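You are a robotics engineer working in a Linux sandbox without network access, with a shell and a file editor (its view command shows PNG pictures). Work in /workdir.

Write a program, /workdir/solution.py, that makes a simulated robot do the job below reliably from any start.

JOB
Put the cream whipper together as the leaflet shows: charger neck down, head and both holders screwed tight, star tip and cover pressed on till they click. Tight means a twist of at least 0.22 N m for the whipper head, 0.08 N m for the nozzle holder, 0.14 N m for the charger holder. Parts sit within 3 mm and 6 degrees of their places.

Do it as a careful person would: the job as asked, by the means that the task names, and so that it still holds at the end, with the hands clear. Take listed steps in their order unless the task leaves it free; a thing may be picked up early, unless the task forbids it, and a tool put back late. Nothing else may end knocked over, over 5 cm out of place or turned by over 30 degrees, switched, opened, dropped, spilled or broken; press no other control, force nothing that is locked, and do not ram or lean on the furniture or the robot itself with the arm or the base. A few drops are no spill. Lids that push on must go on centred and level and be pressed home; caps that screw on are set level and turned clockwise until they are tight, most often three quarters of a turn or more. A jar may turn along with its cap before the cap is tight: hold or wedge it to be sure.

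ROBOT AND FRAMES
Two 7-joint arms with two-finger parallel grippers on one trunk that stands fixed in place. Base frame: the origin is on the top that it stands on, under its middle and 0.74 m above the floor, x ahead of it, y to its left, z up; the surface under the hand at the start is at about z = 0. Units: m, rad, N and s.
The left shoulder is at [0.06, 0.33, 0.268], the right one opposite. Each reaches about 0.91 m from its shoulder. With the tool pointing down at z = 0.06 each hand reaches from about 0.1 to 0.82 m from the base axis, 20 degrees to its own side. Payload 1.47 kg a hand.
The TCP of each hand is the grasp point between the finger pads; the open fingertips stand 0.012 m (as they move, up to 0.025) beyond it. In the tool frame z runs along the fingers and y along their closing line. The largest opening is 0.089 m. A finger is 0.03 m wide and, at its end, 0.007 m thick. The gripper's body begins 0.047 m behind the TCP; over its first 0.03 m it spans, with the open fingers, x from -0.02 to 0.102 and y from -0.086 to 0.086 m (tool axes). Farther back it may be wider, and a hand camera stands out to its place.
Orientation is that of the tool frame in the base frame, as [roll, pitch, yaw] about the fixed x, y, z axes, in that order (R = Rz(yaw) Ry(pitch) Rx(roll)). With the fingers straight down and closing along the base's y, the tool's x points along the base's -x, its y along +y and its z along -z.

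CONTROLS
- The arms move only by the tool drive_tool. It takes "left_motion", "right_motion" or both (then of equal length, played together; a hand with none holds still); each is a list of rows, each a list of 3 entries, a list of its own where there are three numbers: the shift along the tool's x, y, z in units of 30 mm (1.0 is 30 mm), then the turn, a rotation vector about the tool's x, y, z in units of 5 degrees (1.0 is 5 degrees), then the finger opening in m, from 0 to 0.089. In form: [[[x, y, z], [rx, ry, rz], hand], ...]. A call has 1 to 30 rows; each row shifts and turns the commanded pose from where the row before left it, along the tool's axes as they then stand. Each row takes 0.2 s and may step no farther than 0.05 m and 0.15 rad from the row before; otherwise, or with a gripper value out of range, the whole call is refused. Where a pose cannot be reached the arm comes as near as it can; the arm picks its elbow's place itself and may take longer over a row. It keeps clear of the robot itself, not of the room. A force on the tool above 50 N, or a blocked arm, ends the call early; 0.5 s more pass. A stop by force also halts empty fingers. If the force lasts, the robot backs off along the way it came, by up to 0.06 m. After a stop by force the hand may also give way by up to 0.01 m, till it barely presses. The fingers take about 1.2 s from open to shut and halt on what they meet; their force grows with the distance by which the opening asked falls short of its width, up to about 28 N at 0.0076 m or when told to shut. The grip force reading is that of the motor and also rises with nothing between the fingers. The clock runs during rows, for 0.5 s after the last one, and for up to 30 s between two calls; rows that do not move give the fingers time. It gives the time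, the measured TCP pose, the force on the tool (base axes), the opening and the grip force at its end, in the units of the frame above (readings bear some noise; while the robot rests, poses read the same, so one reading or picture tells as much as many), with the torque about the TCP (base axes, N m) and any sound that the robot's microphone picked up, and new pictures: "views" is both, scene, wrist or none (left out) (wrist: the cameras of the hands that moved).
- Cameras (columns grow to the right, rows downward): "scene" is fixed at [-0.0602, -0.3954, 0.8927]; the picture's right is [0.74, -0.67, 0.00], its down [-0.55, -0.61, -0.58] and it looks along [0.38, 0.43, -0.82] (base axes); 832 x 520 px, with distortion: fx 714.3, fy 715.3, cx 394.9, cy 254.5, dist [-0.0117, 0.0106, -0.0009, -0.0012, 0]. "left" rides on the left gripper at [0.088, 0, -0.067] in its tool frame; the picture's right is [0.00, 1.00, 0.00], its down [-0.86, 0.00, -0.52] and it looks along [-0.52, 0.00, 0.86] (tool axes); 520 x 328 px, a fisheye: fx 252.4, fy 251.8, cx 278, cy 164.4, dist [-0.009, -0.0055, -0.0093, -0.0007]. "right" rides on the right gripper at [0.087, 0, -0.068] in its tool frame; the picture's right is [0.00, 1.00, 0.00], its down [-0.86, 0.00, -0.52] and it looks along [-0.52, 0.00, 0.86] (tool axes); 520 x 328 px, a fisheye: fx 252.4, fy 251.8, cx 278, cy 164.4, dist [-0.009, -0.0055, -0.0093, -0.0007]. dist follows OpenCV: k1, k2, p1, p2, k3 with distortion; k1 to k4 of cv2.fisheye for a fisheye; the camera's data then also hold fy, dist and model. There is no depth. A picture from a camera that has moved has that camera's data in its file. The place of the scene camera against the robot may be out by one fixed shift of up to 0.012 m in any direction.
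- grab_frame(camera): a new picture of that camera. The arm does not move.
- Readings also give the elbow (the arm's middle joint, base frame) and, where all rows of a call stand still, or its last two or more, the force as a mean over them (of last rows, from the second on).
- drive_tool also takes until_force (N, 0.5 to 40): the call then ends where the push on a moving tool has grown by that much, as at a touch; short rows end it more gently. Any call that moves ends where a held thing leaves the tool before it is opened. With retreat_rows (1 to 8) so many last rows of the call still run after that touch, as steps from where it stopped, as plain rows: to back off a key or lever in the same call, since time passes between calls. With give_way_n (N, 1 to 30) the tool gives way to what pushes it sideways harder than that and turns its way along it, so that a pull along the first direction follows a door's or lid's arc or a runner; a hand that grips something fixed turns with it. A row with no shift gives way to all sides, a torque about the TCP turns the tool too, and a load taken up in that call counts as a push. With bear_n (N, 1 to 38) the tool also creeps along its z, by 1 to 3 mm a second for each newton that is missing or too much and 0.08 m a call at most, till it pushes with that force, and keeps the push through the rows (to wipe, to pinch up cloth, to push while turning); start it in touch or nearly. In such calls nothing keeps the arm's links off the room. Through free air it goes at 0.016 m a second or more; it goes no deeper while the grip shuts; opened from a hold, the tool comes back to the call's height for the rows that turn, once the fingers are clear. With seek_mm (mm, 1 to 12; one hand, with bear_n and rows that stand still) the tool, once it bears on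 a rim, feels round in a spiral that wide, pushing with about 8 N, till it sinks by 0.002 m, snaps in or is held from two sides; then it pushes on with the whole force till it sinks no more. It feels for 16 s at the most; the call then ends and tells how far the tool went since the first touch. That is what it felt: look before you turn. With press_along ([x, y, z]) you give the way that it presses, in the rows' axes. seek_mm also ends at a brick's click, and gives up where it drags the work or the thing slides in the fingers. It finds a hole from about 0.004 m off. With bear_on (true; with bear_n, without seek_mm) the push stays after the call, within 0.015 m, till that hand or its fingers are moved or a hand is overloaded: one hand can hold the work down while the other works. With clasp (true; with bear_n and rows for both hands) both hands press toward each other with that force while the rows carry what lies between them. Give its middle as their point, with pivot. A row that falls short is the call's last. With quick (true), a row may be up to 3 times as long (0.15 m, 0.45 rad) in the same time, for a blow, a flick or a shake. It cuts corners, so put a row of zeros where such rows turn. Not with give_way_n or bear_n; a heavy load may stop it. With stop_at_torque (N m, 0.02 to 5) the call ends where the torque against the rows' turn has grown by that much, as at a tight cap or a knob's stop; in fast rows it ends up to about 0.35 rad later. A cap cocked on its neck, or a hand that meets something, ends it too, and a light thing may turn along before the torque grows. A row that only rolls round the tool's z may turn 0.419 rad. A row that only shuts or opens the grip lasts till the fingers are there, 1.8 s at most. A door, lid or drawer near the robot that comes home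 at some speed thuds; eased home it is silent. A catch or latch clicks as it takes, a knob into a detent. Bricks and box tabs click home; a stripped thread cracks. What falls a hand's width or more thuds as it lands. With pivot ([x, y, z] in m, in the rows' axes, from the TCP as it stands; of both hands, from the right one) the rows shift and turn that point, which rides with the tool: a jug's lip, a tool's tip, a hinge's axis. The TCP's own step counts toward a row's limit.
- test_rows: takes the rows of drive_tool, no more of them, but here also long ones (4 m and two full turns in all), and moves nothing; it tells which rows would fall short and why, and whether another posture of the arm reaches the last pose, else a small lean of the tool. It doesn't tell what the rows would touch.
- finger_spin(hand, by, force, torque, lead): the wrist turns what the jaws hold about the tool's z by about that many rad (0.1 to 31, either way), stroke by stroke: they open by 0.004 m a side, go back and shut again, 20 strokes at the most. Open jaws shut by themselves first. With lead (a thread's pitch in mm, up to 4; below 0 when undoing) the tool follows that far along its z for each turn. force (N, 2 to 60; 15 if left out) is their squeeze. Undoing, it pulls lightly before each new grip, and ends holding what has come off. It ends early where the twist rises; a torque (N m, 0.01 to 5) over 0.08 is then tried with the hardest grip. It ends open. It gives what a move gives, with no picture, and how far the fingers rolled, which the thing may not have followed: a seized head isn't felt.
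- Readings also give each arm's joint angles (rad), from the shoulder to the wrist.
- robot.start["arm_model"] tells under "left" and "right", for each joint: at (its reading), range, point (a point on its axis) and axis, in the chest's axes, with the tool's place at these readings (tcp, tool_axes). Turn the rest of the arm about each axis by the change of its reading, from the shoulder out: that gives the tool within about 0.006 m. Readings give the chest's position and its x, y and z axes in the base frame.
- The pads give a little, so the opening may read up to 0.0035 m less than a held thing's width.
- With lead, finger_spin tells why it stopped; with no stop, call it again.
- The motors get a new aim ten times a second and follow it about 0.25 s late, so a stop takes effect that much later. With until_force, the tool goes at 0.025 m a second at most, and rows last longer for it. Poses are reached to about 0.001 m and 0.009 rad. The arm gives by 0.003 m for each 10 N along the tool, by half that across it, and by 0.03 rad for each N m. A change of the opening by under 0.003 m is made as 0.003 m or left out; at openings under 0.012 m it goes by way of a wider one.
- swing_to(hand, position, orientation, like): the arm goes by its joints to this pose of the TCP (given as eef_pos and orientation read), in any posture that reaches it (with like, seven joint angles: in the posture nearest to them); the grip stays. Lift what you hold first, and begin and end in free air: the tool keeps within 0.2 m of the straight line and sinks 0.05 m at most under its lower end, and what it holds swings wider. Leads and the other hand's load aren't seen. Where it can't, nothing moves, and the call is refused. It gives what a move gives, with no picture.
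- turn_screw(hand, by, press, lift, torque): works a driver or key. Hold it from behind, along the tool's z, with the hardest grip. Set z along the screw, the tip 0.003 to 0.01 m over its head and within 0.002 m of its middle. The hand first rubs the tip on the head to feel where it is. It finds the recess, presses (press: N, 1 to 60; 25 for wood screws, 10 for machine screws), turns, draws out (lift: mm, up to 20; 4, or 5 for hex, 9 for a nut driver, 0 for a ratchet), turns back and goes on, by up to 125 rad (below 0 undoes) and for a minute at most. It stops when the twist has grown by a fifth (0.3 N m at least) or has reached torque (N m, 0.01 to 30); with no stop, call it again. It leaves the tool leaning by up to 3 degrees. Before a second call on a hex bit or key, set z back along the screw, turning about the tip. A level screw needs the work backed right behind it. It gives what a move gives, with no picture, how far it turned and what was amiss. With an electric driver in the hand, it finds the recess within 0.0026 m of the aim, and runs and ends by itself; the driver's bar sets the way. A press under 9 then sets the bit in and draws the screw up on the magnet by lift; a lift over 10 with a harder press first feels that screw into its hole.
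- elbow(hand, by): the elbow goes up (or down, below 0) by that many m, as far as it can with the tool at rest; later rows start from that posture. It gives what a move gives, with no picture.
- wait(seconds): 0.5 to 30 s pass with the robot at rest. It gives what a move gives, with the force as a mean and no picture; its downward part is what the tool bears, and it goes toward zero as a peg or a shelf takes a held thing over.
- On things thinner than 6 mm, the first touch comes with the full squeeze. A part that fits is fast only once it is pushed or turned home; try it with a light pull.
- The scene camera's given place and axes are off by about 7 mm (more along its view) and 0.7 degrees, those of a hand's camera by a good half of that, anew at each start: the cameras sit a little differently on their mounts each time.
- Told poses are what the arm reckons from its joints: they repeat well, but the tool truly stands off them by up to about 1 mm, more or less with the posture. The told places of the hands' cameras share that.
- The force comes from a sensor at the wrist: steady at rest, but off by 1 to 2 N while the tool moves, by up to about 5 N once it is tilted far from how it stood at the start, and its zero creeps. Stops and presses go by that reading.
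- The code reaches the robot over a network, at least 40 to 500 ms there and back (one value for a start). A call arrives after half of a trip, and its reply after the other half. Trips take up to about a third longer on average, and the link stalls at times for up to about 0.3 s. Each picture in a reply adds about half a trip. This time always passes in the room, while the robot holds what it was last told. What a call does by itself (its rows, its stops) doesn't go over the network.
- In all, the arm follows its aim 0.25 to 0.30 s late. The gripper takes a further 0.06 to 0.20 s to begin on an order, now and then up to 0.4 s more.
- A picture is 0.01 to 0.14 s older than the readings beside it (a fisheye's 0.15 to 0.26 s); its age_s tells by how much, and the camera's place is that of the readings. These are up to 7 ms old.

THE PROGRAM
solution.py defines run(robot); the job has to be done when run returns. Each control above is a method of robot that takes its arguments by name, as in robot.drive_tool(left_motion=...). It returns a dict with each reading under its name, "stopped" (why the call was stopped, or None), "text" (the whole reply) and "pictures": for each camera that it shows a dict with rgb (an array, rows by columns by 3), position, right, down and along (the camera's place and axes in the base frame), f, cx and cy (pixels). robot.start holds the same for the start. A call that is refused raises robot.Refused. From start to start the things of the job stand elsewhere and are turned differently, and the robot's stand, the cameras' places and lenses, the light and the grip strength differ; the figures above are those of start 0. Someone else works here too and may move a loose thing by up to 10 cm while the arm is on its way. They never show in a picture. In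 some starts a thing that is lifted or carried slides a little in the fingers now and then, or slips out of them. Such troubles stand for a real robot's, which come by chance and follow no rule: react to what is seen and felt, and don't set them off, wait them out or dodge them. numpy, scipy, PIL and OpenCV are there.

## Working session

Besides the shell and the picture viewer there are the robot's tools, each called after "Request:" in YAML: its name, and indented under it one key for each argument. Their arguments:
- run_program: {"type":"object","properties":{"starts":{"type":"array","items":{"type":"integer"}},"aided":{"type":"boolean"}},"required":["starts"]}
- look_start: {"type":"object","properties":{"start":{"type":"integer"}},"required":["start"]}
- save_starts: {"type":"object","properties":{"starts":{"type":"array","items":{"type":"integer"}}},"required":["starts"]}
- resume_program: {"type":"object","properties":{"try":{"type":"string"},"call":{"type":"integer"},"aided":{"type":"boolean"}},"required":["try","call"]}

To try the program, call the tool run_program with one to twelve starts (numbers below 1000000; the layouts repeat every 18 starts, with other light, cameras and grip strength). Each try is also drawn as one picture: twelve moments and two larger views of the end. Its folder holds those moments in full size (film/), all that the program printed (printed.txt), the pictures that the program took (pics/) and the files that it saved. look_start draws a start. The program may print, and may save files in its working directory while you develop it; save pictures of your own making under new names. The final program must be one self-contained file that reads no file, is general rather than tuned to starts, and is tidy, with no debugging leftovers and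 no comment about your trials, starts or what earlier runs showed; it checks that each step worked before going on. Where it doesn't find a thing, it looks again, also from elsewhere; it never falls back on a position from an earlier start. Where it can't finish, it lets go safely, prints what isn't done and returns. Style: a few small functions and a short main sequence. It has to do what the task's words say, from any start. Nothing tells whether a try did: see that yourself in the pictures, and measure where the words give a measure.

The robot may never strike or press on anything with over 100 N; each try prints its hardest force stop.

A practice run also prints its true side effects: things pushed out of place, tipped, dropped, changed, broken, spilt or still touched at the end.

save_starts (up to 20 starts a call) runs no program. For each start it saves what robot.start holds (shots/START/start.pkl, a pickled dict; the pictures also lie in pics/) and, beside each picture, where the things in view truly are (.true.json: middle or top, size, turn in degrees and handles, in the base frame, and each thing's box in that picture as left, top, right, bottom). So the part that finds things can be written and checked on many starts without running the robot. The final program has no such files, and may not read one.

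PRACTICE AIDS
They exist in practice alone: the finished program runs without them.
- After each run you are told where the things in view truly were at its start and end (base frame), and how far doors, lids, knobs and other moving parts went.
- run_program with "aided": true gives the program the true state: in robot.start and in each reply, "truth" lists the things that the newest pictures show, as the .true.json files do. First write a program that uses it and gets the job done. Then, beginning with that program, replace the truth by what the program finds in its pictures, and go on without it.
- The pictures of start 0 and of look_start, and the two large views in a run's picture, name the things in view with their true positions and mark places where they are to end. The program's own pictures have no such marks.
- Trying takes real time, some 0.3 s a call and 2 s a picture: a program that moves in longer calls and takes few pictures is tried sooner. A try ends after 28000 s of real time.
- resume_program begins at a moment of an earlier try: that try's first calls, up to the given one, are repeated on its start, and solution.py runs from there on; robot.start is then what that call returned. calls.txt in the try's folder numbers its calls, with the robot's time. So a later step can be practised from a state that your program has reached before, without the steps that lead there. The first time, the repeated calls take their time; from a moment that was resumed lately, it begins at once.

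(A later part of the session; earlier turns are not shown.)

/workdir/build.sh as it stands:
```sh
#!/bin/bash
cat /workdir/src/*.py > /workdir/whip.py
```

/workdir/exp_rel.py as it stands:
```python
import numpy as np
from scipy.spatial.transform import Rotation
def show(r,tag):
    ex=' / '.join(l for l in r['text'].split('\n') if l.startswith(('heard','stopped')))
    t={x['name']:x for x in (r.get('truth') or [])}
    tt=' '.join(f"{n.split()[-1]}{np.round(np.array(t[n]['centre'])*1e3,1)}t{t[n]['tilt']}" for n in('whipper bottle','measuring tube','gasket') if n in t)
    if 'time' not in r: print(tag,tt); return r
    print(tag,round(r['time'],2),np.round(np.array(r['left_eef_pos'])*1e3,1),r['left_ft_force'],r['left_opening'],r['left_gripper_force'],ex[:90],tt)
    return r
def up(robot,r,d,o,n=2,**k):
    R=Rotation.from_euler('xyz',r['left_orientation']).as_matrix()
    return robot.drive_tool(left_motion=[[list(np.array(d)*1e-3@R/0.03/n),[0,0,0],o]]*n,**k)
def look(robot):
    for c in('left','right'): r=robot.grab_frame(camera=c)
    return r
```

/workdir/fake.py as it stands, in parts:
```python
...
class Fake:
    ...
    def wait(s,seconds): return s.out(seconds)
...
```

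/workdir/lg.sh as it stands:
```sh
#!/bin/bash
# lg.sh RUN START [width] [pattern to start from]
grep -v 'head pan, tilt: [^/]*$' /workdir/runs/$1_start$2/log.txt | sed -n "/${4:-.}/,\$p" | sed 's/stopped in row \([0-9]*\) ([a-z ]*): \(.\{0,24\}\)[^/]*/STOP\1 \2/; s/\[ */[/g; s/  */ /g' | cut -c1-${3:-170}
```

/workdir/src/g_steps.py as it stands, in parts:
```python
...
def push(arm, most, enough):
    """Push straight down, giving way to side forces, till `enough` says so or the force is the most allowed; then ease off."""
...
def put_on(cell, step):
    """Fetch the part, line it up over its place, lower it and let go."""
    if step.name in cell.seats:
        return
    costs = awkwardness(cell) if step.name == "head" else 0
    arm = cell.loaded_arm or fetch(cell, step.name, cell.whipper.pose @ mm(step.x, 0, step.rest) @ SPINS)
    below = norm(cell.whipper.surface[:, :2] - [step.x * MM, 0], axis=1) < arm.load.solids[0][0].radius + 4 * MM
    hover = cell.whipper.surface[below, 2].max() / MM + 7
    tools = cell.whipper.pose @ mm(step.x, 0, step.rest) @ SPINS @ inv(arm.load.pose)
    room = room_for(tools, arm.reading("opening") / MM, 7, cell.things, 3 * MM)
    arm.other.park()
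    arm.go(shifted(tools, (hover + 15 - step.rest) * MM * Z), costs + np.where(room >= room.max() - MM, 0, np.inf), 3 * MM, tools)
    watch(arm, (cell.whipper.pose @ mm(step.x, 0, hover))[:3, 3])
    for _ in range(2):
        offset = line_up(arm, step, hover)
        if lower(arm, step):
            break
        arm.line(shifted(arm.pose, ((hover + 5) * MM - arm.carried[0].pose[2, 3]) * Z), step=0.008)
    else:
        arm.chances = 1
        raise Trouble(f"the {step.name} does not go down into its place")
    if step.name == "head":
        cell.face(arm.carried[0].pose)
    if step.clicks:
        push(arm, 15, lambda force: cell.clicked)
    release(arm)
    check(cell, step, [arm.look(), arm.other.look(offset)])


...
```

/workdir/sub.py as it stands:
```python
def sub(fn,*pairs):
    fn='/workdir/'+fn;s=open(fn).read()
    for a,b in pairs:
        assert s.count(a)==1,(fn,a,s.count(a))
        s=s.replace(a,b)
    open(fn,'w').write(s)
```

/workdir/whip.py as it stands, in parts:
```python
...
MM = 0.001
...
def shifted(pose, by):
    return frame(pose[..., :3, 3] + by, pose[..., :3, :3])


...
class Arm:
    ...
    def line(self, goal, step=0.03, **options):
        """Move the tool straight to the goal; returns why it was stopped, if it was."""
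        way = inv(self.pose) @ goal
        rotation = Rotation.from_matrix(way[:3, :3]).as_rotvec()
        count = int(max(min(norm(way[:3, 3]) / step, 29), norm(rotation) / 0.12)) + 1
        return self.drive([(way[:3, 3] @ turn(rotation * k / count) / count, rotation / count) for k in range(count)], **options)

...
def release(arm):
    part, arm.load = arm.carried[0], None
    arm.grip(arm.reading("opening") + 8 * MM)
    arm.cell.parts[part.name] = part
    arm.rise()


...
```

View /workdir/v/s.png

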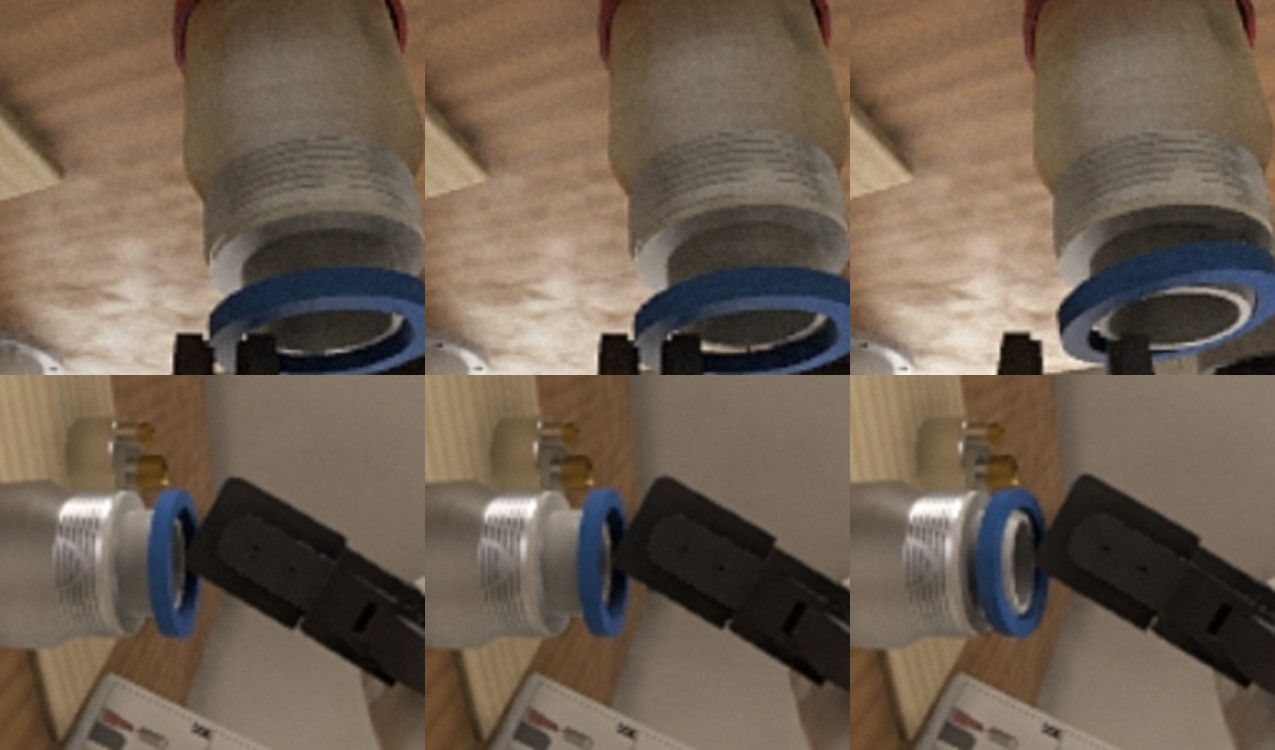

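Request:
resume_program:
  try: "068_start2005"
  call: 237
  aided: true

```text
start 2005: the program ran to its end; ended at 434 s after 5 calls; force stops 0; side effects: none; picture: runs/072_start2005/film.png
truly, at the start (base frame, m): whipper bottle middle [0.33, 0.006, 0.059], turned -104.0 degrees; grip sleeve middle [0.246, 0.154, 0.03], turned 93.0 degrees; measuring tube middle [0.251, 0.297, 0.034], turned 58.0 degrees; gasket middle [0.436, 0.28, 0.022], turned 90.0 degrees; valve piston middle [0.319, -0.249, 0.028], turned 71.0 degrees; cream charger middle [0.387, -0.165, 0.042], turned -147.0 degrees; whipper head middle [0.356, 0.255, 0.038], turned 21.0 degrees; nozzle holder middle [0.318, -0.302, 0.011], turned 33.0 degrees; charger holder middle [0.344, -0.093, 0.024], turned -51.0 degrees; star tip middle [0.398, -0.049, 0.008], turned -97.0 degrees; tip cover middle [0.257, -0.154, 0.019], turned 39.0 degrees; drying board middle [0.381, 0.23, 0.012], turned -90.0 degrees; drying board middle [0.372, -0.17, 0.019], turned -90.0 degrees; leaflet middle [0.63, 0.03, 0.133], turned -90.0 degrees
truly, at the end (base frame, m): whipper bottle middle [0.33, 0.006, 0.059], turned -104.0 degrees; grip sleeve middle [0.33, 0.006, 0.034], turned 32.0 degrees; measuring tube middle [0.329, 0.006, 0.108], turned 42.0 degrees; gasket middle [0.33, 0.006, 0.131], turned 83.0 degrees; valve piston middle [0.319, -0.249, 0.028], turned 71.0 degrees; cream charger middle [0.387, -0.165, 0.042], turned -147.0 degrees; whipper head middle [0.356, 0.255, 0.038], turned 21.0 degrees; nozzle holder middle [0.318, -0.302, 0.011], turned 33.0 degrees; charger holder middle [0.344, -0.093, 0.024], turned -51.0 degrees; star tip middle [0.398, -0.049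, 0.008], turned -97.0 degrees; tip cover middle [0.257, -0.154, 0.019], turned 39.0 degrees; drying board middle [0.372, -0.17, 0.019], turned -90.0 degrees; drying board middle [0.381, 0.23, 0.012], turned -90.0 degrees; leaflet middle [0.63, 0.03, 0.133], turned -90.0 degrees
start 427.9 [336.   23.9 160.9] [0.4, 0.6, 1.2] 0.0044 26.1 stopped in row 6 (left hand): the force on the tool changed by as much as was asked; the c bottle[330.   6.  59.]t0 tube[329.   6. 108.]t0 gasket[330.   6. 133.]t0
wait 430.0 [335.9  23.8 160.9] [0.3, 0.6, 1.2] 0.0044 26.3  bottle[330.   6.  59.]t0 tube[329.   6. 108.]t0 gasket[330.   6. 133.]t0
open 431.4 [335.9  23.8 160.8] [0.1, 0.5, 0.8] 0.0121 0.1  bottle[330.   6.  59.]t0 tube[329.   6. 108.]t0 gasket[330.   6. 131.]t5
wait 432.7 [335.9  23.8 160.9] [0.1, 0.5, 0.9] 0.0121 0.1  bottle[330.   6.  59.]t0 tube[329.   6. 108.]t0 gasket[330.   6. 131.]t5
look bottle[330.   6.  59.]t0 tube[329.   6. 108.]t0 gasket[330.   6. 131.]t5
```

```bash
cd /workdir && cat > solution.py <<'E'
import sys; sys.path.insert(0,'/workdir')
from exp_rel import *
def run(robot):
    r=robot.wait(seconds=1.3)
    r=up(robot,r,[0,0,0],0.0124)
    p0=np.array(r['left_eef_pos'])*1e3;rng=np.random.default_rng(0);out=[]
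    for k in range(60):
        d=p0+[*rng.normal(0,0.5,2),2.5]-np.array(r['left_eef_pos'])*1e3
        r=up(robot,r,d,0.0124);r=up(robot,r,[0,0,0],0.0044)
        r=up(robot,r,[0,0,-5],0.0044,4,until_force=3);f=r['left_ft_force'][2];z=r['left_eef_pos'][2]*1e3
        r=up(robot,r,[0,0,0],0.0124)
        out.append(f"{z-p0[2]:.1f}/{f:.0f}/{np.linalg.norm(r['left_ft_force']):.0f}")
        if r['stopped'] or 'heard' in r['text']: show(r,k);break
    print(' '.join(out));show(look(robot),'look')
E
for b in 049 050 068; do for r in runs/${b}_start*/; do grep -h "Trouble with the gasket" $r/log.txt 2>/dev/null | sort | uniq -c | sed "s|^|$r|" ; done; done | cut -c1-140; grep -H "gasket" runs/052_start*/printed.txt | cut -c1-150
```

```text
runs/050_start24/      1 Trouble with the gasket: the gasket slipped out of the fingers.
runs/068_start2005/      7 Trouble with the gasket: the bottle is not to be found.
runs/068_start2005/      1 Trouble with the gasket: the gasket does not sit right.
runs/052_start1004/printed.txt:Trouble with the gasket: the gasket has not gone home.
runs/052_start1005/printed.txt:Trouble with the gasket: the gasket slipped out of the fingers.
runs/052_start1008/printed.txt:Trouble with the gasket: the gasket has not gone home.
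runs/052_start1008/printed.txt:Trouble with the gasket: the gasket has not gone home.
```

Request:
resume_program:
  try: "068_start2005"
  call: 237
  aided: true

```text
start 2005: the program ran to its end; ended at 786 s after 244 calls; force stops 0; side effects: none; picture: runs/073_start2005/film.png
truly, at the start (base frame, m): whipper bottle middle [0.33, 0.006, 0.059], turned -104.0 degrees; grip sleeve middle [0.246, 0.154, 0.03], turned 93.0 degrees; measuring tube middle [0.251, 0.297, 0.034], turned 58.0 degrees; gasket middle [0.436, 0.28, 0.022], turned 90.0 degrees; valve piston middle [0.319, -0.249, 0.028], turned 71.0 degrees; cream charger middle [0.387, -0.165, 0.042], turned -147.0 degrees; whipper head middle [0.356, 0.255, 0.038], turned 21.0 degrees; nozzle holder middle [0.318, -0.302, 0.011], turned 33.0 degrees; charger holder middle [0.344, -0.093, 0.024], turned -51.0 degrees; star tip middle [0.398, -0.049, 0.008], turned -97.0 degrees; tip cover middle [0.257, -0.154, 0.019], turned 39.0 degrees; drying board middle [0.381, 0.23, 0.012], turned -90.0 degrees; drying board middle [0.372, -0.17, 0.019], turned -90.0 degrees; leaflet middle [0.63, 0.03, 0.133], turned -90.0 degrees
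truly, at the end (base frame, m): whipper bottle middle [0.33, 0.005, 0.059], turned -105.0 degrees; grip sleeve middle [0.33, 0.005, 0.034], turned 32.0 degrees; measuring tube middle [0.33, 0.005, 0.108], turned 40.0 degrees; gasket middle [0.33, 0.005, 0.13], turned 80.0 degrees; valve piston middle [0.319, -0.249, 0.028], turned 71.0 degrees; cream charger middle [0.387, -0.165, 0.042], turned -147.0 degrees; whipper head middle [0.356, 0.255, 0.038], turned 21.0 degrees; nozzle holder middle [0.318, -0.302, 0.011], turned 33.0 degrees; charger holder middle [0.344, -0.093, 0.024], turned -51.0 degrees; star tip middle [0.398, -0.049, 0.008], turned -97.0 degrees; tip cover middle [0.257, -0.154, 0.019], turned 39.0 degrees; drying board middle [0.372, -0.17, 0.019], turned -90.0 degrees; drying board middle [0.381, 0.23, 0.012], turned -90.0 degrees; leaflet middle [0.63, 0.03, 0.133], turned -90.0 degrees
1.4/0/1 0.1/1/1 0.7/1/1 0.5/1/1 0.2/1/1 0.7/1/1 0.6/1/1 0.2/2/1 0.2/1/1 0.0/2/1 0.1/1/1 -0.1/1/1 0.0/1/3 0.3/1/1 0.1/2/3 0.2/1/1 0.0/1/1 0.2/1/1 0.1/1/3 0.2/1/1 -0.1/1/2 0.3/1/1 0.4/1/1 0.0/1/2 0.1/2/1 0.3/1/1 0.0/1/1 -0.1/2/1 0.2/2/1 0.1/1/1 0.1/1/3 0.4/1/1 -0.1/2/1 0.2/1/2 -0.2/2/1 0.0/1/2 0.3/1/1 0.1/1/1 0.1/2/1 0.2/2/2 0.2/2/1 0.2/1/1 0.5/1/1 -0.1/2/2 0.3/2/2 0.2/2/2 0.1/2/2 0.1/1/1 0.0/2/2 0.3/2/2 -0.1/2/2 0.4/2/2 0.2/2/2 0.0/2/2 0.2/2/1 -0.3/2/2 0.1/2/2 0.0/2/4 0.0/2/2 0.1/2/2
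look bottle[330.   5.  59.]t0 tube[330.   5. 108.]t0 gasket[330.   5. 130.]t4
```

```bash
cd /workdir && python3 - <<'E'
from sub import sub
sub('src/g_steps.py',("""        push(arm, 15, lambda force: cell.clicked)
    release(arm)""","""        push(arm, 15, lambda force: cell.clicked)
    if step.name == "gasket":
        arm.line(shifted(arm.pose, MM * Z))  # the inner finger must not rest on the tube's rim as it opens
    release(arm)"""))
E
./build.sh; for s in 1004 1005 1006 1008 2001 2002 2003 2004 2006 2007 2008; do echo "-- $s $(tail -1 runs/068_start$s/log.txt)"; grep -E "TROUBLE|passed its limit|blocked|thud" runs/068_start$s/log.txt | sed 's/<.*>\([a-z_]*>[a-z_]*\)>$/\1/' | cut -c1-170; done
```

```text
-- 1004 END #1054 t1835 wall3245 cpu177 rss351
-- 1005 END #1323 t2499 wall4427 cpu357 rss337
  #92 TROUBLE the left arm refused: it found no way there; nothing moved swing>call
  #675 1310s w2330 put_on swing r  p[126.4 -66.1 269. ] F[-0.6 -1.1 -1.2] Mz-0.080 o0.0 g17 j7 -1.02 heard: thud / stopped (right hand): the held thing left the tool; the
  #675 TROUBLE stopped (right hand): the held thing left the tool; the commanded pose is now the measured one go>swing
  #725 TROUBLE the right arm finds no free way survey>go
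  #1043 TROUBLE the star tip does not sit right press_home>check
  #1094 TROUBLE the whipper is not where it was register>sight
-- 1006 END #1020 t1706 wall3543 cpu282 rss587
  #437 TROUBLE the piston slipped out of the fingers fetch>pick
  #570 TROUBLE the nozzle holder does not sit right put_on>check
  #1007 TROUBLE the left arm finds no free way park>go
  #1007 TROUBLE the right arm finds no free way park>go
  #1012 TROUBLE the left arm refused: it found no way there; nothing moved swing>call
  #1012 TROUBLE the left arm finds no free way park>go
-- 1008 END #998 t1593 wall2984 cpu169 rss320
-- 2001 END #1025 t1848 wall3110 cpu189 rss343
  #140 TROUBLE the measuring tube slipped out of the fingers fetch>pick
-- 2002 END #1065 t1993 wall3463 cpu245 rss527
  #143 TROUBLE the right arm refused: it found no way there; nothing moved swing>call
  #144 TROUBLE the right arm refused: it found no way there; nothing moved swing>call
  #146 TROUBLE the right arm refused: it found no way there; nothing moved swing>call
  #149 TROUBLE the right arm refused: it found no way there; nothing moved swing>call
  #150 TROUBLE the right arm refused: it found no way there; nothing moved swing>call
  #151 TROUBLE the right arm refused: it found no way there; nothing moved swing>call
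  #152 TROUBLE the right arm refused: it found no way there; nothing moved swing>call
  #155 TROUBLE the right arm refused: it found no way there; nothing moved swing>call
  #158 TROUBLE the right arm refused: it found no way there; nothing moved swing>call
  #1062 TROUBLE the sleeve does not sit right last_look>check
-- 2003 END #1030 t1550 wall2949 cpu168 rss340
-- 2004 END #912 t1594 wall2822 cpu146 rss355
-- 2006 END #1025 t1835 wall3247 cpu171 rss340
-- 2007 END #982 t1558 wall2906 cpu207 rss337
  #479 TROUBLE the piston does not sit right put_on>check
-- 2008 END #1058 t1560 wall2892 cpu161 rss559
  #93 150s w333 put_on swing r  p[233.6  61.7 197.1] F[0.2 0.  0.2] Mz0.000 o0.0 g8 j7 0.66 heard: thud
  #94 TROUBLE stopped (right hand): the held thing left the tool; the commanded pose is now the measured one go>swing
  #113 TROUBLE the left arm finds no free way survey>go
  #138 TROUBLE the right arm finds no free way survey>go
  #598 TROUBLE the right arm finds no free way park>go
  #736 TROUBLE the charger holder slipped out of the fingers fetch>pick
```

```bash
cd /workdir && ./lg.sh 068 1005 230 '=== star tip' | head -60; echo; ./lg.sh 068 1006 200 '=== cover' | tail -12
```

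```text
=== star tip #905 t1772 wall3159
 note star tip 0.60 at[157.1 -246.1 18. ] err[0.1 -1.1 1. ] tilt100/99
 #918 review star tip cpu0
 plan star tip right lean60 z-3 w19+16 cpu4
 #928 picked star tip o19.5
 #938 find_in_hand star tip 0.35 d[0.3 -0.1 0.8] err[0.7 1.1 -1.2] tilt0/2 | whipper 0.58 d[0.1 -0. 0. ] err[0.6 0.9 0. ] tilt0/0 rel[-18.4 -0.1 215.8] tilt0.2
 #943 find_in_hand star tip 0.38 d[0. -0. 0.] err[0.8 0.6 0.3] tilt1/2 | whipper 0.59 d[-0. -0. 0.] err[0.7 0.7 0. ] tilt0/0 rel[-18.1 0. 201.3] tilt1.4
 #969 lower True z193.0 F[1.4 -1.7 -1.3]
 #977 push<15 clicked False z197.8
 #983 inspect star tip 0.49 d[-0.1 -0. 0.1] err[0.8 0.4 -0. ] tilt12/12 | whipper 0.58 d[-0.1 0.2 0. ] err[0.6 -0.1 0. ] tilt0/0 rel[-17.8 -0.5 191.3] tilt11.7
 #983 > press_home
 #1026 push<37 clicked False z247.2
 route1 left cpu1 n0 look_round
 route1 left cpu1 n0 look_round
 #1043 inspect star tip 0.47 d[-0.2 -0.1 -0.8] err[-1.1 1.1 0.5] tilt32/30 | whipper 0.56 d[-1.3 1. -0. ] err[-0.3 0.9 0. ] tilt0/0 rel[-17.1 0.5 189.1] tilt31.6
 note star tip 0.47 at[226.9 10.1 204.5] err[-1.1 1.1 0.5] tilt32/30
 #1043 TROUBLE the star tip does not sit right <run>fit_part>press_home>check>
Trouble with the star tip: the star tip does not sit right.
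 #1043 > take_stock
 note bottle 0.52 at[201.2 -1.6 109.8] err[0.9 -0.5 1.3] tilt0/0
 note star tip 0.38 REJ at[228.5 8.9 205.7] err[0.5 -0.1 1.7] tilt32/30
 #1059 review bottle cpu11
 #1059 inspect star tip 0.51 d[-0.7 -0.1 -0.6] err[-0. -0.2 1. ] tilt30/30 | whipper 0.55 d[-0.2 -0.3 0. ] err[0.5 -0.6 0. ] tilt0/0 rel[-17.6 0.2 189.4] tilt30.3
 note star tip 0.51 at[228. 8.8 205. ] err[-0. -0.2 1. ] tilt30/30
 note star tip 0.44 at[227.4 10.2 206. ] err[-0.6 1.2 2. ] tilt32/30
 note bottle 0.51 at[200.5 -0.3 110.1] err[0.2 0.8 1.5] tilt0/0
 #1073 review star tip cpu1
 plan star tip right lean15 z1 w19+16 cpu3
 #1086 picked star tip o19.5
 #1094 sight whipper 0.06 d[-1.7 -3.7 0. ] err[-48.6 4.2 0. ] tilt0/0
 #1094 TROUBLE the whipper is not where it was <run>fit_part>put_on>line_up>register>sight>
Trouble with the star tip: the whipper is not where it was.
 #1094 > take_stock
 route1 left cpu1 n0 look_round
 note bottle 0.09 REJ at[197.5 9.8 108.3] err[-57.6 0.6 -0. ] tilt1/0
 note bottle 0.55 at[248.1 -7.7 110.1] err[0.3 0.7 1.6] tilt0/0
 #1113 review bottle cpu20
 note bottle 0.53 at[247.8 -7.4 110.1] err[0.1 0.9 1.6] tilt0/0
 #1124 review bottle cpu11
 route1 left cpu2 n0 park
 #1138 find_in_hand star tip 0.35 d[0.1 -0. -0.2] err[-0.1 -1.4 2.7] tilt0/4 | whipper 0.55 d[-0.1 -0.1 0. ] err[-0.7 -1.3 0. ] tilt0/0 rel[-17.7 -1.1 214.7] tilt0.1
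 #1143 find_in_hand star tip 0.38 d[0. -0. -0.2] err[-0.8 -1.6 -0.4] tilt6/4 | whipper 0.56 d[0. 0. 0.] err[-0.5 -1.3 0. ] tilt0/0 rel[-17.9 1. 195.7] tilt6.2
 in hand moved [-0.4 0.3 -2.9] 6deg
 #1148 find_in_hand star tip 0.43 d[0.1 0. -0.2] err[-1. -1.4 0.4] tilt1/2 | whipper 0.55 d[-0. -0. 0.] err[-0.7 -1.4 0. ] tilt0/0 rel[-17.4 -0.9 199.4] tilt1.0
 #1153 find_in_hand star tip 0.43 d[0. 0.1 -0.2] err[-0.5 -1.1 0.1] tilt0/1 | whipper 0.56 d[0.1 -0.1 0. ] err[-0.6 -1.2 0. ] tilt0/0 rel[-18.2 0. 199.1] tilt0.0
 #1154 lower True z191.1 F[-0.2 -0.6 -1.4]
 #1168 push<15 clicked False z214.3
 #1174 inspect star tip 0.51 d[-0. -0. -0.] err[-0.4 -1.2 -0. ] tilt2/1 | whipper 0.55 d[0.2 -0. 0. ] err[-1.4 -1.2 0. ] tilt0/0 rel[-18. 0.5 188. ] tilt2.0
 #1174 > press_home
 #1196 2302s w4132 nudge drive r p[269.4 0.9 244.8] F[-0.2 -0.8 13.1] Mz-0.010 o0.0 g22 j7 -1.02 heard: snap
 #1202 push<37 clicked True z245.1
 #1214 inspect star tip 0.54 d[-0.1 -0.1 -0.8] err[-0.2 -0.1 0.4] tilt3/2 | whipper 0.56 d[-0.5 0.2 0. ] err[-0.4 -0.5 0. ] tilt0/0 rel[-17.7 0.1 184.4] tilt3.1
=== cover #1214 t2328 wall4172
 note cover 0.53 at[371.6 -163.8 20. ] err[-0.4 -0.8 1. ] tilt89/89
 #1224 review cover cpu0
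 plan cover right lean90 z17 w20+16 cpu0
 #1234 picked cover o20.3
 #1244 find_in_hand cover 0.50 d[-0. -0.1 0.1] err[1.7 -0.4 0.6] tilt0/1 | whipper 0.47 d[-0. -0.1 0. ] err[1.1 0. 0. ] tilt0/0 rel[-17.8 0.3 243.1] tilt0.0
 #1249 find_in_hand cover 0.50 d[0.3 0. -0. ] err[1.6 -0.3 0.8] tilt0/1 | whipper 0.49 d[-0.1 -0. 0. ] err[1.2 0.1 0. ] tilt0/0 rel[-17.6 0.3 227.3] tilt0.0
 #1250 lower True z198.2 F[0.7 -2.5 -1.6]

 route4 left cpu2 n0 park
 #1007 TROUBLE the left arm finds no free way <run>last_look>look_round>park>go>
 route1 right cpu1 n0 park
 route4 right cpu4 n0 park
 #1007 TROUBLE the right arm finds no free way <run>last_look>look_round>park>park>go>
Stopped, since the right arm finds no free way. Still to be fitted: nothing else.
 route1 left cpu0 n0 park
 #1012 swing_to REFUSED it found no way there; nothing moved like[-0.42, -0.39, 0.1, 2.53, 0.46, 1.42, -1.62] from[0.15, -0.16, 0.1, 2.24, 0.2, 1.32, -1.97]
 #1012 TROUBLE the left arm refused: it found no way there; nothing moved <run>clear_hands>park>go>swing>call>
 #1012 TROUBLE the left arm finds no free way <run>clear_hands>park>go>
TILTS whipper bottle:0 grip sleeve:0 measuring tube:0 gasket:0 valve piston:0 cream charger:0 whipper head:0 nozzle holder:0 charger holder:0 star tip:0 tip cover:0
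END #1020 t1706 wall3543 cpu282 rss587
```

```bash
cd /workdir && grep -E "^ *#(107[4-9]|108[0-9]|109[0-3]) " runs/068_start1005/calls_full.txt | cut -c1-200; echo; grep -E "^ *#(99[0-9]|10[0-2][0-9]) " runs/068_start1006/calls_full.txt | cut -c1-170; cat src/e_tracking.py
```

```text
  #1074 2060s w3657 reach_for swing l  p[336.5 268.4 328.6] F[ 1.9 -0.1 -0.5] Mz0.010 o88.9 g0 j7 -2.32 
  #1075 2062s w3658 reach_for swing l  p[219.8 519.9 350.3] F[ 1.8  0.3 -0.7] Mz0.010 o88.9 g0 j7 -2.02 
  #1076 2064s w3660 reach_for drive r  p[ 220.1 -520.2  349.9] F[ 0.7  0.1 -1.5] Mz-0.010 o34.7 g0 j7 -2.02 
  #1077 2067s w3662 reach_for swing r  p[ 363.2 -279.1  331.2] F[ 0.3 -0.5 -1.5] Mz-0.020 o34.7 g0 j7 -0.78 
  #1078 2069s w3664 reach_for swing r  p[232.1  13.4 250.7] F[ 0.8 -0.5 -1.2] Mz-0.050 o34.7 g0 j7 0.48 
  #1079 2070s w3664 reach_for drive r  p[233.6  12.1 262.4] F[ 0.1 -0.2 -1. ] Mz-0.020 o34.7 g0 j7 0.48 
  #1080 2072s w3665 look wait r {'seconds': 0.5} p[233.5  12.2 262.2] F[ 0.6 -0.1 -1.1] Mz-0.030 o34.7 g0 j7 0.48 
  #1082 2073s w3667 reach_for drive r  p[233.9  11.6 263.1] F[ 0.8  0.1 -1.3] Mz-0.030 o34.7 g0 j7 0.50 
  #1083 2076s w3669 reach_for drive r {'until_force': 5} p[233.9  11.6 210.9] F[ 0.1 -0.3 -1. ] Mz-0.020 o34.7 g0 j7 0.49 
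  #1084 2078s w3673 pick drive r  p[233.9  11.8 210.9] F[ 0.4  0.6 -1. ] Mz-0.040 o19.5 g28 j7 0.48 
  #1085 2080s w3679 pick drive r  p[234.6  11.3 222.8] F[ 0.5 -0.1 -7.1] Mz-0.030 o19.5 g28 j7 0.49 
  #1086 2081s w3683 pick drive r  p[233.8  11.6 252.9] F[ 0.6 -0.2 -6.7] Mz-0.030 o19.5 g28 j7 0.50 
  #1087 2083s w3690 put_on swing r  p[222.4   7.6 243.7] F[ 1.  -1.   3.1] Mz0.000 o19.5 g28 j7 0.95 
  #1088 2088s w3706 watch swing l  p[303.7 339.8 292.5] F[ 1.4 -0.2 -0.7] Mz-0.090 o88.9 g0 j7 -0.52 
  #1089 2091s w3714 watch swing l  p[306.4 174.  258.6] F[ 1.2 -0.2 -0.9] Mz-0.140 o88.9 g0 j7 0.99 
  #1090 2094s w3721 watch swing l  p[274.   55.2 221.5] F[ 1.5 -0.2 -0.5] Mz-0.200 o88.9 g0 j7 2.50 
  #1091 2095s w3725 look wait r {'seconds': 0.5} p[222.3   8.  243.6] F[0.3 0.  3.1] Mz-0.010 o19.5 g28 j7 0.95 
  #1093 2097s w3731 look wait r {'seconds': 0.5} p[222.3   8.  243.6] F[ 0.5 -0.4  2.8] Mz0.010 o19.5 g28 j7 0.95 

  #991 1652s w3452 look wait r {'seconds': 0.5} p[227.   -9.6 242.8] F[0.2 0.3 0.3] Mz-0.060 o20.0 g28 j7 2.77 
  #993 1659s w3466 dab drive r {'until_force': 3} p[226.7  -9.3 213.4] F[0.2 0.1 1.7] Mz-0.060 o20.0 g28 j7 2.81 stopped in row 22 (right hand): the force on the tool cha
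  #994 1660s w3470 nudge drive r  p[226.7  -9.3 213.3] F[0.1 0.1 3.5] Mz-0.070 o20.0 g28 j7 2.81 
  #995 1661s w3474 nudge drive r  p[226.9  -9.4 212.7] F[0.1 0.  8.9] Mz-0.080 o20.0 g28 j7 2.81 
  #996 1662s w3478 nudge drive r  p[227.   -9.4 212.5] F[-0.1  0.3 12. ] Mz-0.070 o20.0 g28 j7 2.81 
  #997 1662s w3482 nudge drive r  p[227.2  -9.4 212.3] F[-0.2  0.2 15.1] Mz-0.080 o20.0 g28 j7 2.81 
  #998 1663s w3487 nudge drive r  p[226.9  -9.7 211.5] F[-0.4 -0.1 18.6] Mz-0.090 o20.0 g27 j7 2.81 heard: snap
  #999 1664s w3491 nudge drive r  p[226.9 -10.  211.6] F[-0.1  0.   7.2] Mz-0.100 o20.0 g28 j7 2.81 
  #1000 1665s w3496 nudge drive r  p[226.9 -10.1 211.7] F[0.3 0.2 4.2] Mz-0.100 o20.0 g28 j7 2.81 
  #1001 1666s w3500 nudge drive r  p[226.8 -10.2 211.8] F[0.3 0.3 1.2] Mz-0.090 o20.0 g28 j7 2.81 
  #1002 1667s w3503 release drive r  p[226.8 -10.2 211.8] F[0.3 0.  0.6] Mz-0.080 o28.5 g0 j7 2.81 
  #1003 1668s w3504 release drive r  p[226.7 -10.1 261.5] F[0.2 0.  0.3] Mz-0.070 o28.5 g0 j7 2.74 
  #1004 1669s w3505 look wait r {'seconds': 0.5} p[226.7 -10.2 261.2] F[0.3 0.2 0.4] Mz-0.090 o28.5 g0 j7 2.74 
  #1006 1671s w3506 look wait r {'seconds': 0.5} p[226.7 -10.2 261.3] F[0.3 0.1 0.4] Mz-0.090 o28.5 g0 j7 2.74 
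  #1008 1682s w3524 clear_hands swing l  p[263.8 -42.5 338.5] F[-0.5  0.  -0.2] Mz-0.010 o88.8 g0 j7 0.59 
  #1009 1684s w3526 clear_hands swing l  p[329.6 -31.8 269.6] F[ 0.  -0.8 -0.1] Mz-0.040 o88.8 g0 j7 -0.86 
  #1010 1686s w3527 clear_hands swing l  p[392.3  -1.8 227.5] F[-0.1 -1.2 -0.3] Mz0.000 o88.8 g0 j7 -2.33 
  #1011 1689s w3529 clear_hands swing l  p[395.4 202.  211.7] F[ 0.  -0.7 -0.3] Mz-0.010 o88.8 g0 j7 -1.97 
  #1013 1691s w3531 clear_hands swing r  p[226.6 -10.7 301.2] F[0.3 0.1 0.1] Mz-0.090 o28.5 g0 j7 2.68 
  #1014 1693s w3533 clear_hands swing r  p[253.5 -22.5 274.1] F[0.4 0.  0.6] Mz-0.090 o28.5 g0 j7 1.14 
  #1015 1696s w3535 clear_hands swing r  p[266.8  -0.4 275.7] F[ 0.6 -0.1  0.1] Mz-0.070 o28.5 g0 j7 -0.42 
  #1016 1698s w3537 clear_hands swing r  p[289.3  27.2 327.9] F[0.5 0.  0.2] Mz-0.020 o28.5 g0 j7 -1.97 
  #1017 1701s w3539 clear_hands swing r  p[ 384.3 -291.8  362.6] F[ 0.5 -0.2  0.1] Mz-0.020 o28.5 g0 j7 -1.97 
  #1018 1703s w3540 clear_hands swing r  p[ 219.7 -520.3  349.9] F[0.7 0.1 0.2] Mz-0.030 o28.5 g0 j7 -1.97 
  #1019 1704s w3541 clear_hands swing l  p[354.4 387.  307.6] F[ 0.5 -0.6 -0.5] Mz-0.020 o88.8 g0 j7 -1.99 
  #1020 1706s w3543 clear_hands swing l  p[220.4 520.3 349.9] F[ 0.4 -1.1  0.2] Mz-0.010 o88.8 g0 j7 -2.00 


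# ---------------------------------------------------------------- keeping track of things

SEEN = 0.3
PATIENCE = 4500
# Where a hand looks from in a survey: x, outward y and height of the tool in m, and its yaw and tilt in degrees.
SURVEY = [(0.36, 0.06, 0.26, 0, 0), (0.36, 0.24, 0.26, 10, -20), (0.34, 0.2, 0.24, 80, 0), (0.36, 0.36, 0.26, 100, -25),
          (0.33, 0.26, 0.26, 160, 0), (0.36, 0.06, 0.26, 190, -15), (0.24, 0.14, 0.26, 270, 10), (0.34, 0.32, 0.26, 290, 0)]


class Cell:
    """The robot and what is known of the things about it. `seats` holds the parts that are on the whipper, in its frame."""

    def __init__(self, robot):
        self.robot, self.state, self.clicked, self.free_thread = robot, robot.start, False, 0
        self.room, self.furniture = [TABLE, TRUNK, WALLS.at(mm(430, -120)), UNSEEN], []
        self.parts, self.seats = {}, {}
        self.arms = [Arm(self, side) for side in ("left", "right")]

    @property
    def things(self):
        return [*self.furniture, *self.parts.values()]

    @property
    def whipper(self):
        return self.parts["bottle"]

    @property
    def loaded_arm(self):
        return next((arm for arm in self.arms if arm.load), None)

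    def attempts(self, count):
        """Numbers for so many attempts at something; just two once the job has gone on for very long."""
        return itertools.takewhile(lambda number: number < 2 or self.state["time"] < PATIENCE, range(count))

    def piece(self, name):
        return PARTS[name].at(self.whipper.pose @ self.seats[name])

    def model(self, name):
        if name != "bottle" or not self.seats:
            return PARTS[name]
        return Thing("whipper", BOTTLE.solids + [(solid, seat @ at) for piece, seat in self.seats.items()
                                                 for solid, at in PARTS[piece].solids])

    def mount(self, name, seat):
        """Count the part as a piece of the whipper, or no longer so if there is no seat."""
        self.parts.pop(name, None)
        self.seats = {piece: pose for piece, pose in {**self.seats, name: seat}.items() if pose is not None}
        self.parts["bottle"] = self.model("bottle").at(self.whipper.pose)

    def face(self, pose):
        """Give the whipper the heading of that pose of its head."""
        self.whipper.pose = frame(self.whipper.pose[:3, 3], axes_from(Z, pose[:3, 0]))

    def scene(self, name):
        return Scene(self.furniture, [part for other, part in self.parts.items() if other != name])

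    def nearest_arm(self, point):
        return min(self.arms, key=lambda arm: norm(arm.points[0] - point) + 9 * bool(arm.load))

    def park(self):
        for arm in sorted(self.arms, key=lambda arm: -arm.pose[2, 3]):
            arm.park()


def survey(cell, again=False):
    """Look over the whole table and find what is missing; from other places when it is done again."""
    views = []
    for arm in cell.arms:
        if not arm.load:
            arm.other.park()
            arm.rise()
            arm.grip(OPEN)
            for x, y, z, yaw, tilt in SURVEY + again * RNG.uniform(-1, 1, (len(SURVEY), 5)) * [0.03, 0.05, 0.02, 30, 8]:
                axes = turn(arm.outward * rad(yaw) * Z) @ turn(-rad(tilt) * Y) @ DOWN
                with contextlib.suppress(Trouble):
                    arm.go(frame([(x, arm.outward * y, z + up) for up in (0, 0.05, 0.1)], axes), np.arange(3))
                    views.append(arm.look())
    if not cell.furniture:
        cell.furniture = find_furniture(views)
        front = cell.furniture[2].pose
        cell.room = [TABLE, TRUNK, WALLS.at(frame(front[:3, 3] * [1, 1, 0], axes_from(Z, front[:3, 0])))]
    for name in [name for name in COLOURS if name in PARTS]:
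        if name in cell.parts:
            follow(cell, views, name)
        elif name not in {*cell.seats, *[arm.load.name for arm in cell.arms if arm.load]}:
            note(cell, name, *search(views, cell.model(name), cell.scene(name)), SEEN - 0.05)


def note(cell, name, score, part, least=SEEN):
    if score > least:
        cell.parts[name] = settled(part, cell.scene(name)) if name == "bottle" else part


def follow(cell, views, name):
    """Keep track of a part that the pictures show in passing. It may have moved, and could then be taken for another one."""
    part, scene = cell.parts[name], cell.scene(name)
    if len(nearest_views(views, part)) > 1:
        result = refined(views, part, scene)
        note(cell, name, *(result if result[0] > SEEN - 0.08 else search(views, part, scene)), SEEN + 0.1)


def apart(angles, other):
    return np.abs((angles - other + np.pi) % (2 * np.pi) - np.pi)


def bearing(vector):
    return np.arctan2(vector[..., 1], vector[..., 0])


def look_round(cell, part):
    """Close pictures of a part from three sides; a lying one is seen from both its ends."""
    target = part.centre + 0.04 * Z * (part.name == "whipper")
    arm, height = cell.nearest_arm(target), rad(58 if target[2] < 0.08 else 34)
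    arm.other.park()
    arm.rise()
    arm.grip(OPEN)
    goals, choices = arm.viewpoints(target, rad(np.arange(0, 360, 20)), height + rad([0, 12, -12]), [0.19, 0.23], [0], [0, 0.3])
    costs = 2 * np.abs(choices[:, 1] - height) + 8 * choices[:, 2] + 0.5 * choices[:, 4]
    costs += 20 * np.maximum(CRUISE + 0.015 - goals[:, 2, 3], 0) + 0.8 * np.abs(np.cross(heading(choices[:, 0]), part.axis)[:, 2])
    views = []
    for _ in range(3):
        chosen = arm.go(goals, costs)
        costs = costs + np.maximum(rad(100) - apart(choices[:, 0], choices[chosen, 0]), 0)
        views.append(arm.look())
    return views


def review(cell, views, name):
    """Fit a part and its neighbours to close pictures of it. What has moved is sought; the part is lost if it is not found."""
    target = cell.parts.pop(name)
    note(cell, name, *best_fit(views, [target], cell.scene(name)))
    for other in COLOURS:
        if other == name and name not in cell.parts:
            note(cell, name, *search(views, target, cell.scene(name)))
        elif other != name and other in cell.parts and norm((cell.parts[other].centre - target.centre)[:2]) < 0.15:
            follow(cell, views, other)


def locate(cell, name):
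    """Make sure where a part is, looking for it all over the table if need be. Returns close pictures of it."""
    for _ in cell.attempts(4):
        if name not in cell.parts:
            survey(cell, again=True)
        if part := cell.parts.get(name):
            review(cell, views := look_round(cell, part), name)
            if name in cell.parts and norm(cell.parts[name].centre - part.centre) < 0.025:
                return views
    raise Trouble(f"the {name} is not to be found")


def watch(arm, target):
    """Bring the other hand's camera to where it sees the target and the load from another side than this hand's does."""
    own = bearing((arm.pose @ arm.camera.mount)[:3, 3] - target)
    goals, choices = arm.other.viewpoints(target, own + rad(np.r_[-150:-44:15, 45:151:15]), rad([12, 24, 36]), [0.15, 0.18, 0.22],
                                          rad([0, 90, -90, 180]), [-0.3, 0, 0.15])
    eyes = (goals @ arm.other.camera.mount)[:, :3, 3]
    ray = target + (eyes - target)[:, None] * np.linspace(0.12, 0.9, 25)[:, None]
    blocked = np.maximum(6 * MM - clearance(ray, [arm.hand, *arm.cell.things]), 0)
    load = place(arm.carried[0].pose, arm.load.surface[::len(arm.load.surface) // 20])[:, None]
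    covered = clearance(load + (eyes[:, None, None] - load) * np.linspace(0.02, 0.3, 10)[:, None], [arm.hand], MM) < 0
    costs = 0.6 * np.abs(apart(choices[:, 0], own) - rad(100)) + np.abs(choices[:, 1] - rad(20)) + 10 * choices[:, 2]
    costs += 0.5 * np.abs(choices[:, 4]) + 0.3 * apart(choices[:, 0], bearing(arm.other.points[0] - target))
    arm.other.grip(OPEN)
    arm.other.go(goals, costs + 200 * blocked + covered.mean(1), 0.022)


def sight(cell, views, thing, others=()):
    """Set a thing's place right, just before a hand goes for it."""
    others = [other for other in (*cell.things, *others) if other is not thing]
    if fit(views, {thing: NUDGE}, others, reaches=(8, 4, 2))[0] < SEEN - 0.08:
        raise Trouble(f"the {thing.name} is not where it was")
```

```bash
cd /workdir && for r in runs/04[79]_start*/ runs/050_start*/ runs/068_start*/; do [ -f $r/log.txt ] && awk -v r=$r '/^=== star tip/{f=1} /^=== cover/{f=0} f&&/ lower /{s=s" L"$4} f&&/push</{s=s" "substr($2,5)substr($4,1,1)} f&&/inspect star/{match($0,/tilt[0-9]+\/[0-9]+/); s=s" ("substr($0,RSTART+4,RLENGTH-4)")"} END{if(s) print substr(r,6) s}' $r/log.txt; done | sed 's/_start/:/' | cut -c1-150
```

```text
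047:10/ Lz192.5 <15F (23/22) (22/22) Lz193.5 <15F (7/7) <37T (6/5)
047:11/ Lz191.5 <15F (4/35) <37T (3/4)
047:14/ Lz191.3 <15F (10/3) (3/3) <37T (4/4)
047:2/ Lz190.7 <15F (4/3) (4/3) <37T (5/5)
047:3/ Lz189.4 <15F (3/3) <37T (4/3)
047:5/ Lz190.5 <15F (3/2) <37T (2/2)
047:6/ Lz190.4 <15F (2/99) (9/99) Lz190.7 <15F (6/4) (4/4) <37T (4/4)
047:7/ Lz191.4 <15F (3/2) <37T (2/2)
047:9/ Lz189.3 <15F (1/1) <37T (1/0)
049:0/ Lz190.1 <15F (1/1) <37T (1/0)
049:1/ Lz190.2 <15F (2/0) <37T (1/1)
049:12/ Lz191.6 <15F (1/2) <37T (1/0)
049:13/ Lz190.8 <15F (2/1) <37T (1/1)
049:15/ Lz191.3 <15F (2/3) <37T (4/4)
049:16/ Lz191.4 <15F (2/1) <37T (0/0)
049:17/ Lz191.2 <15F (1/1) <37T (0/0)
049:8/ Lz191.2 <15F (1/1) <37T (2/1)
049:9/ Lz188.5 <15F (2/2) <37T (1/1)
050:20/ Lz190.0 <15F (2/2) <37T (1/0)
050:21/ Lz191.3 <15F (1/1) <37T (1/1)
050:22/ Lz191.1 <15F (2/1) <37T (2/2)
050:23/ Lz191.2 <15F (1/0) <37T (1/0)
050:24/ Lz190.2 <15F (1/1) <37T (1/0)
050:25/ Lz190.3 <15F (1/1) <37T (1/1)
050:28/ Lz190.0 <15F (1/1) <37T (1/1)
050:32/ Lz191.6 <15F (0/1) <37T (0/0)
050:33/ Lz191.5 <15F (0/1) <37T (0/0)
050:34/ Lz191.5 <15F (1/1) <37T (0/0)
068:1004/ Lz191.4 <15F (1/1) <37T (2/2)
068:1005/ Lz193.0 <15F (12/12) <37F (32/30) (30/30) Lz191.1 <15F (2/1) <37T (3/2)
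068:1006/ Lz189.2 <15F (1/0) <37T (2/1)
068:1008/ Lz191.2 <15F (1/1) <37T (1/1)
068:2001/ Lz191.0 <15F (1/1) <37T (1/0)
068:2002/ Lz190.6 <15F (1/0) <37T (1/1)
068:2003/ Lz191.0 <15F (1/1) <37T (3/2)
068:2004/ Lz190.7 <15F (2/2) <37T (1/0)
068:2006/ Lz190.4 <15F (2/2) <37T (1/2)
068:2007/ Lz190.4 <15F (1/0) <37T (1/1)
068:2008/ Lz191.1 <15F (2/3) <37T (1/0)
```

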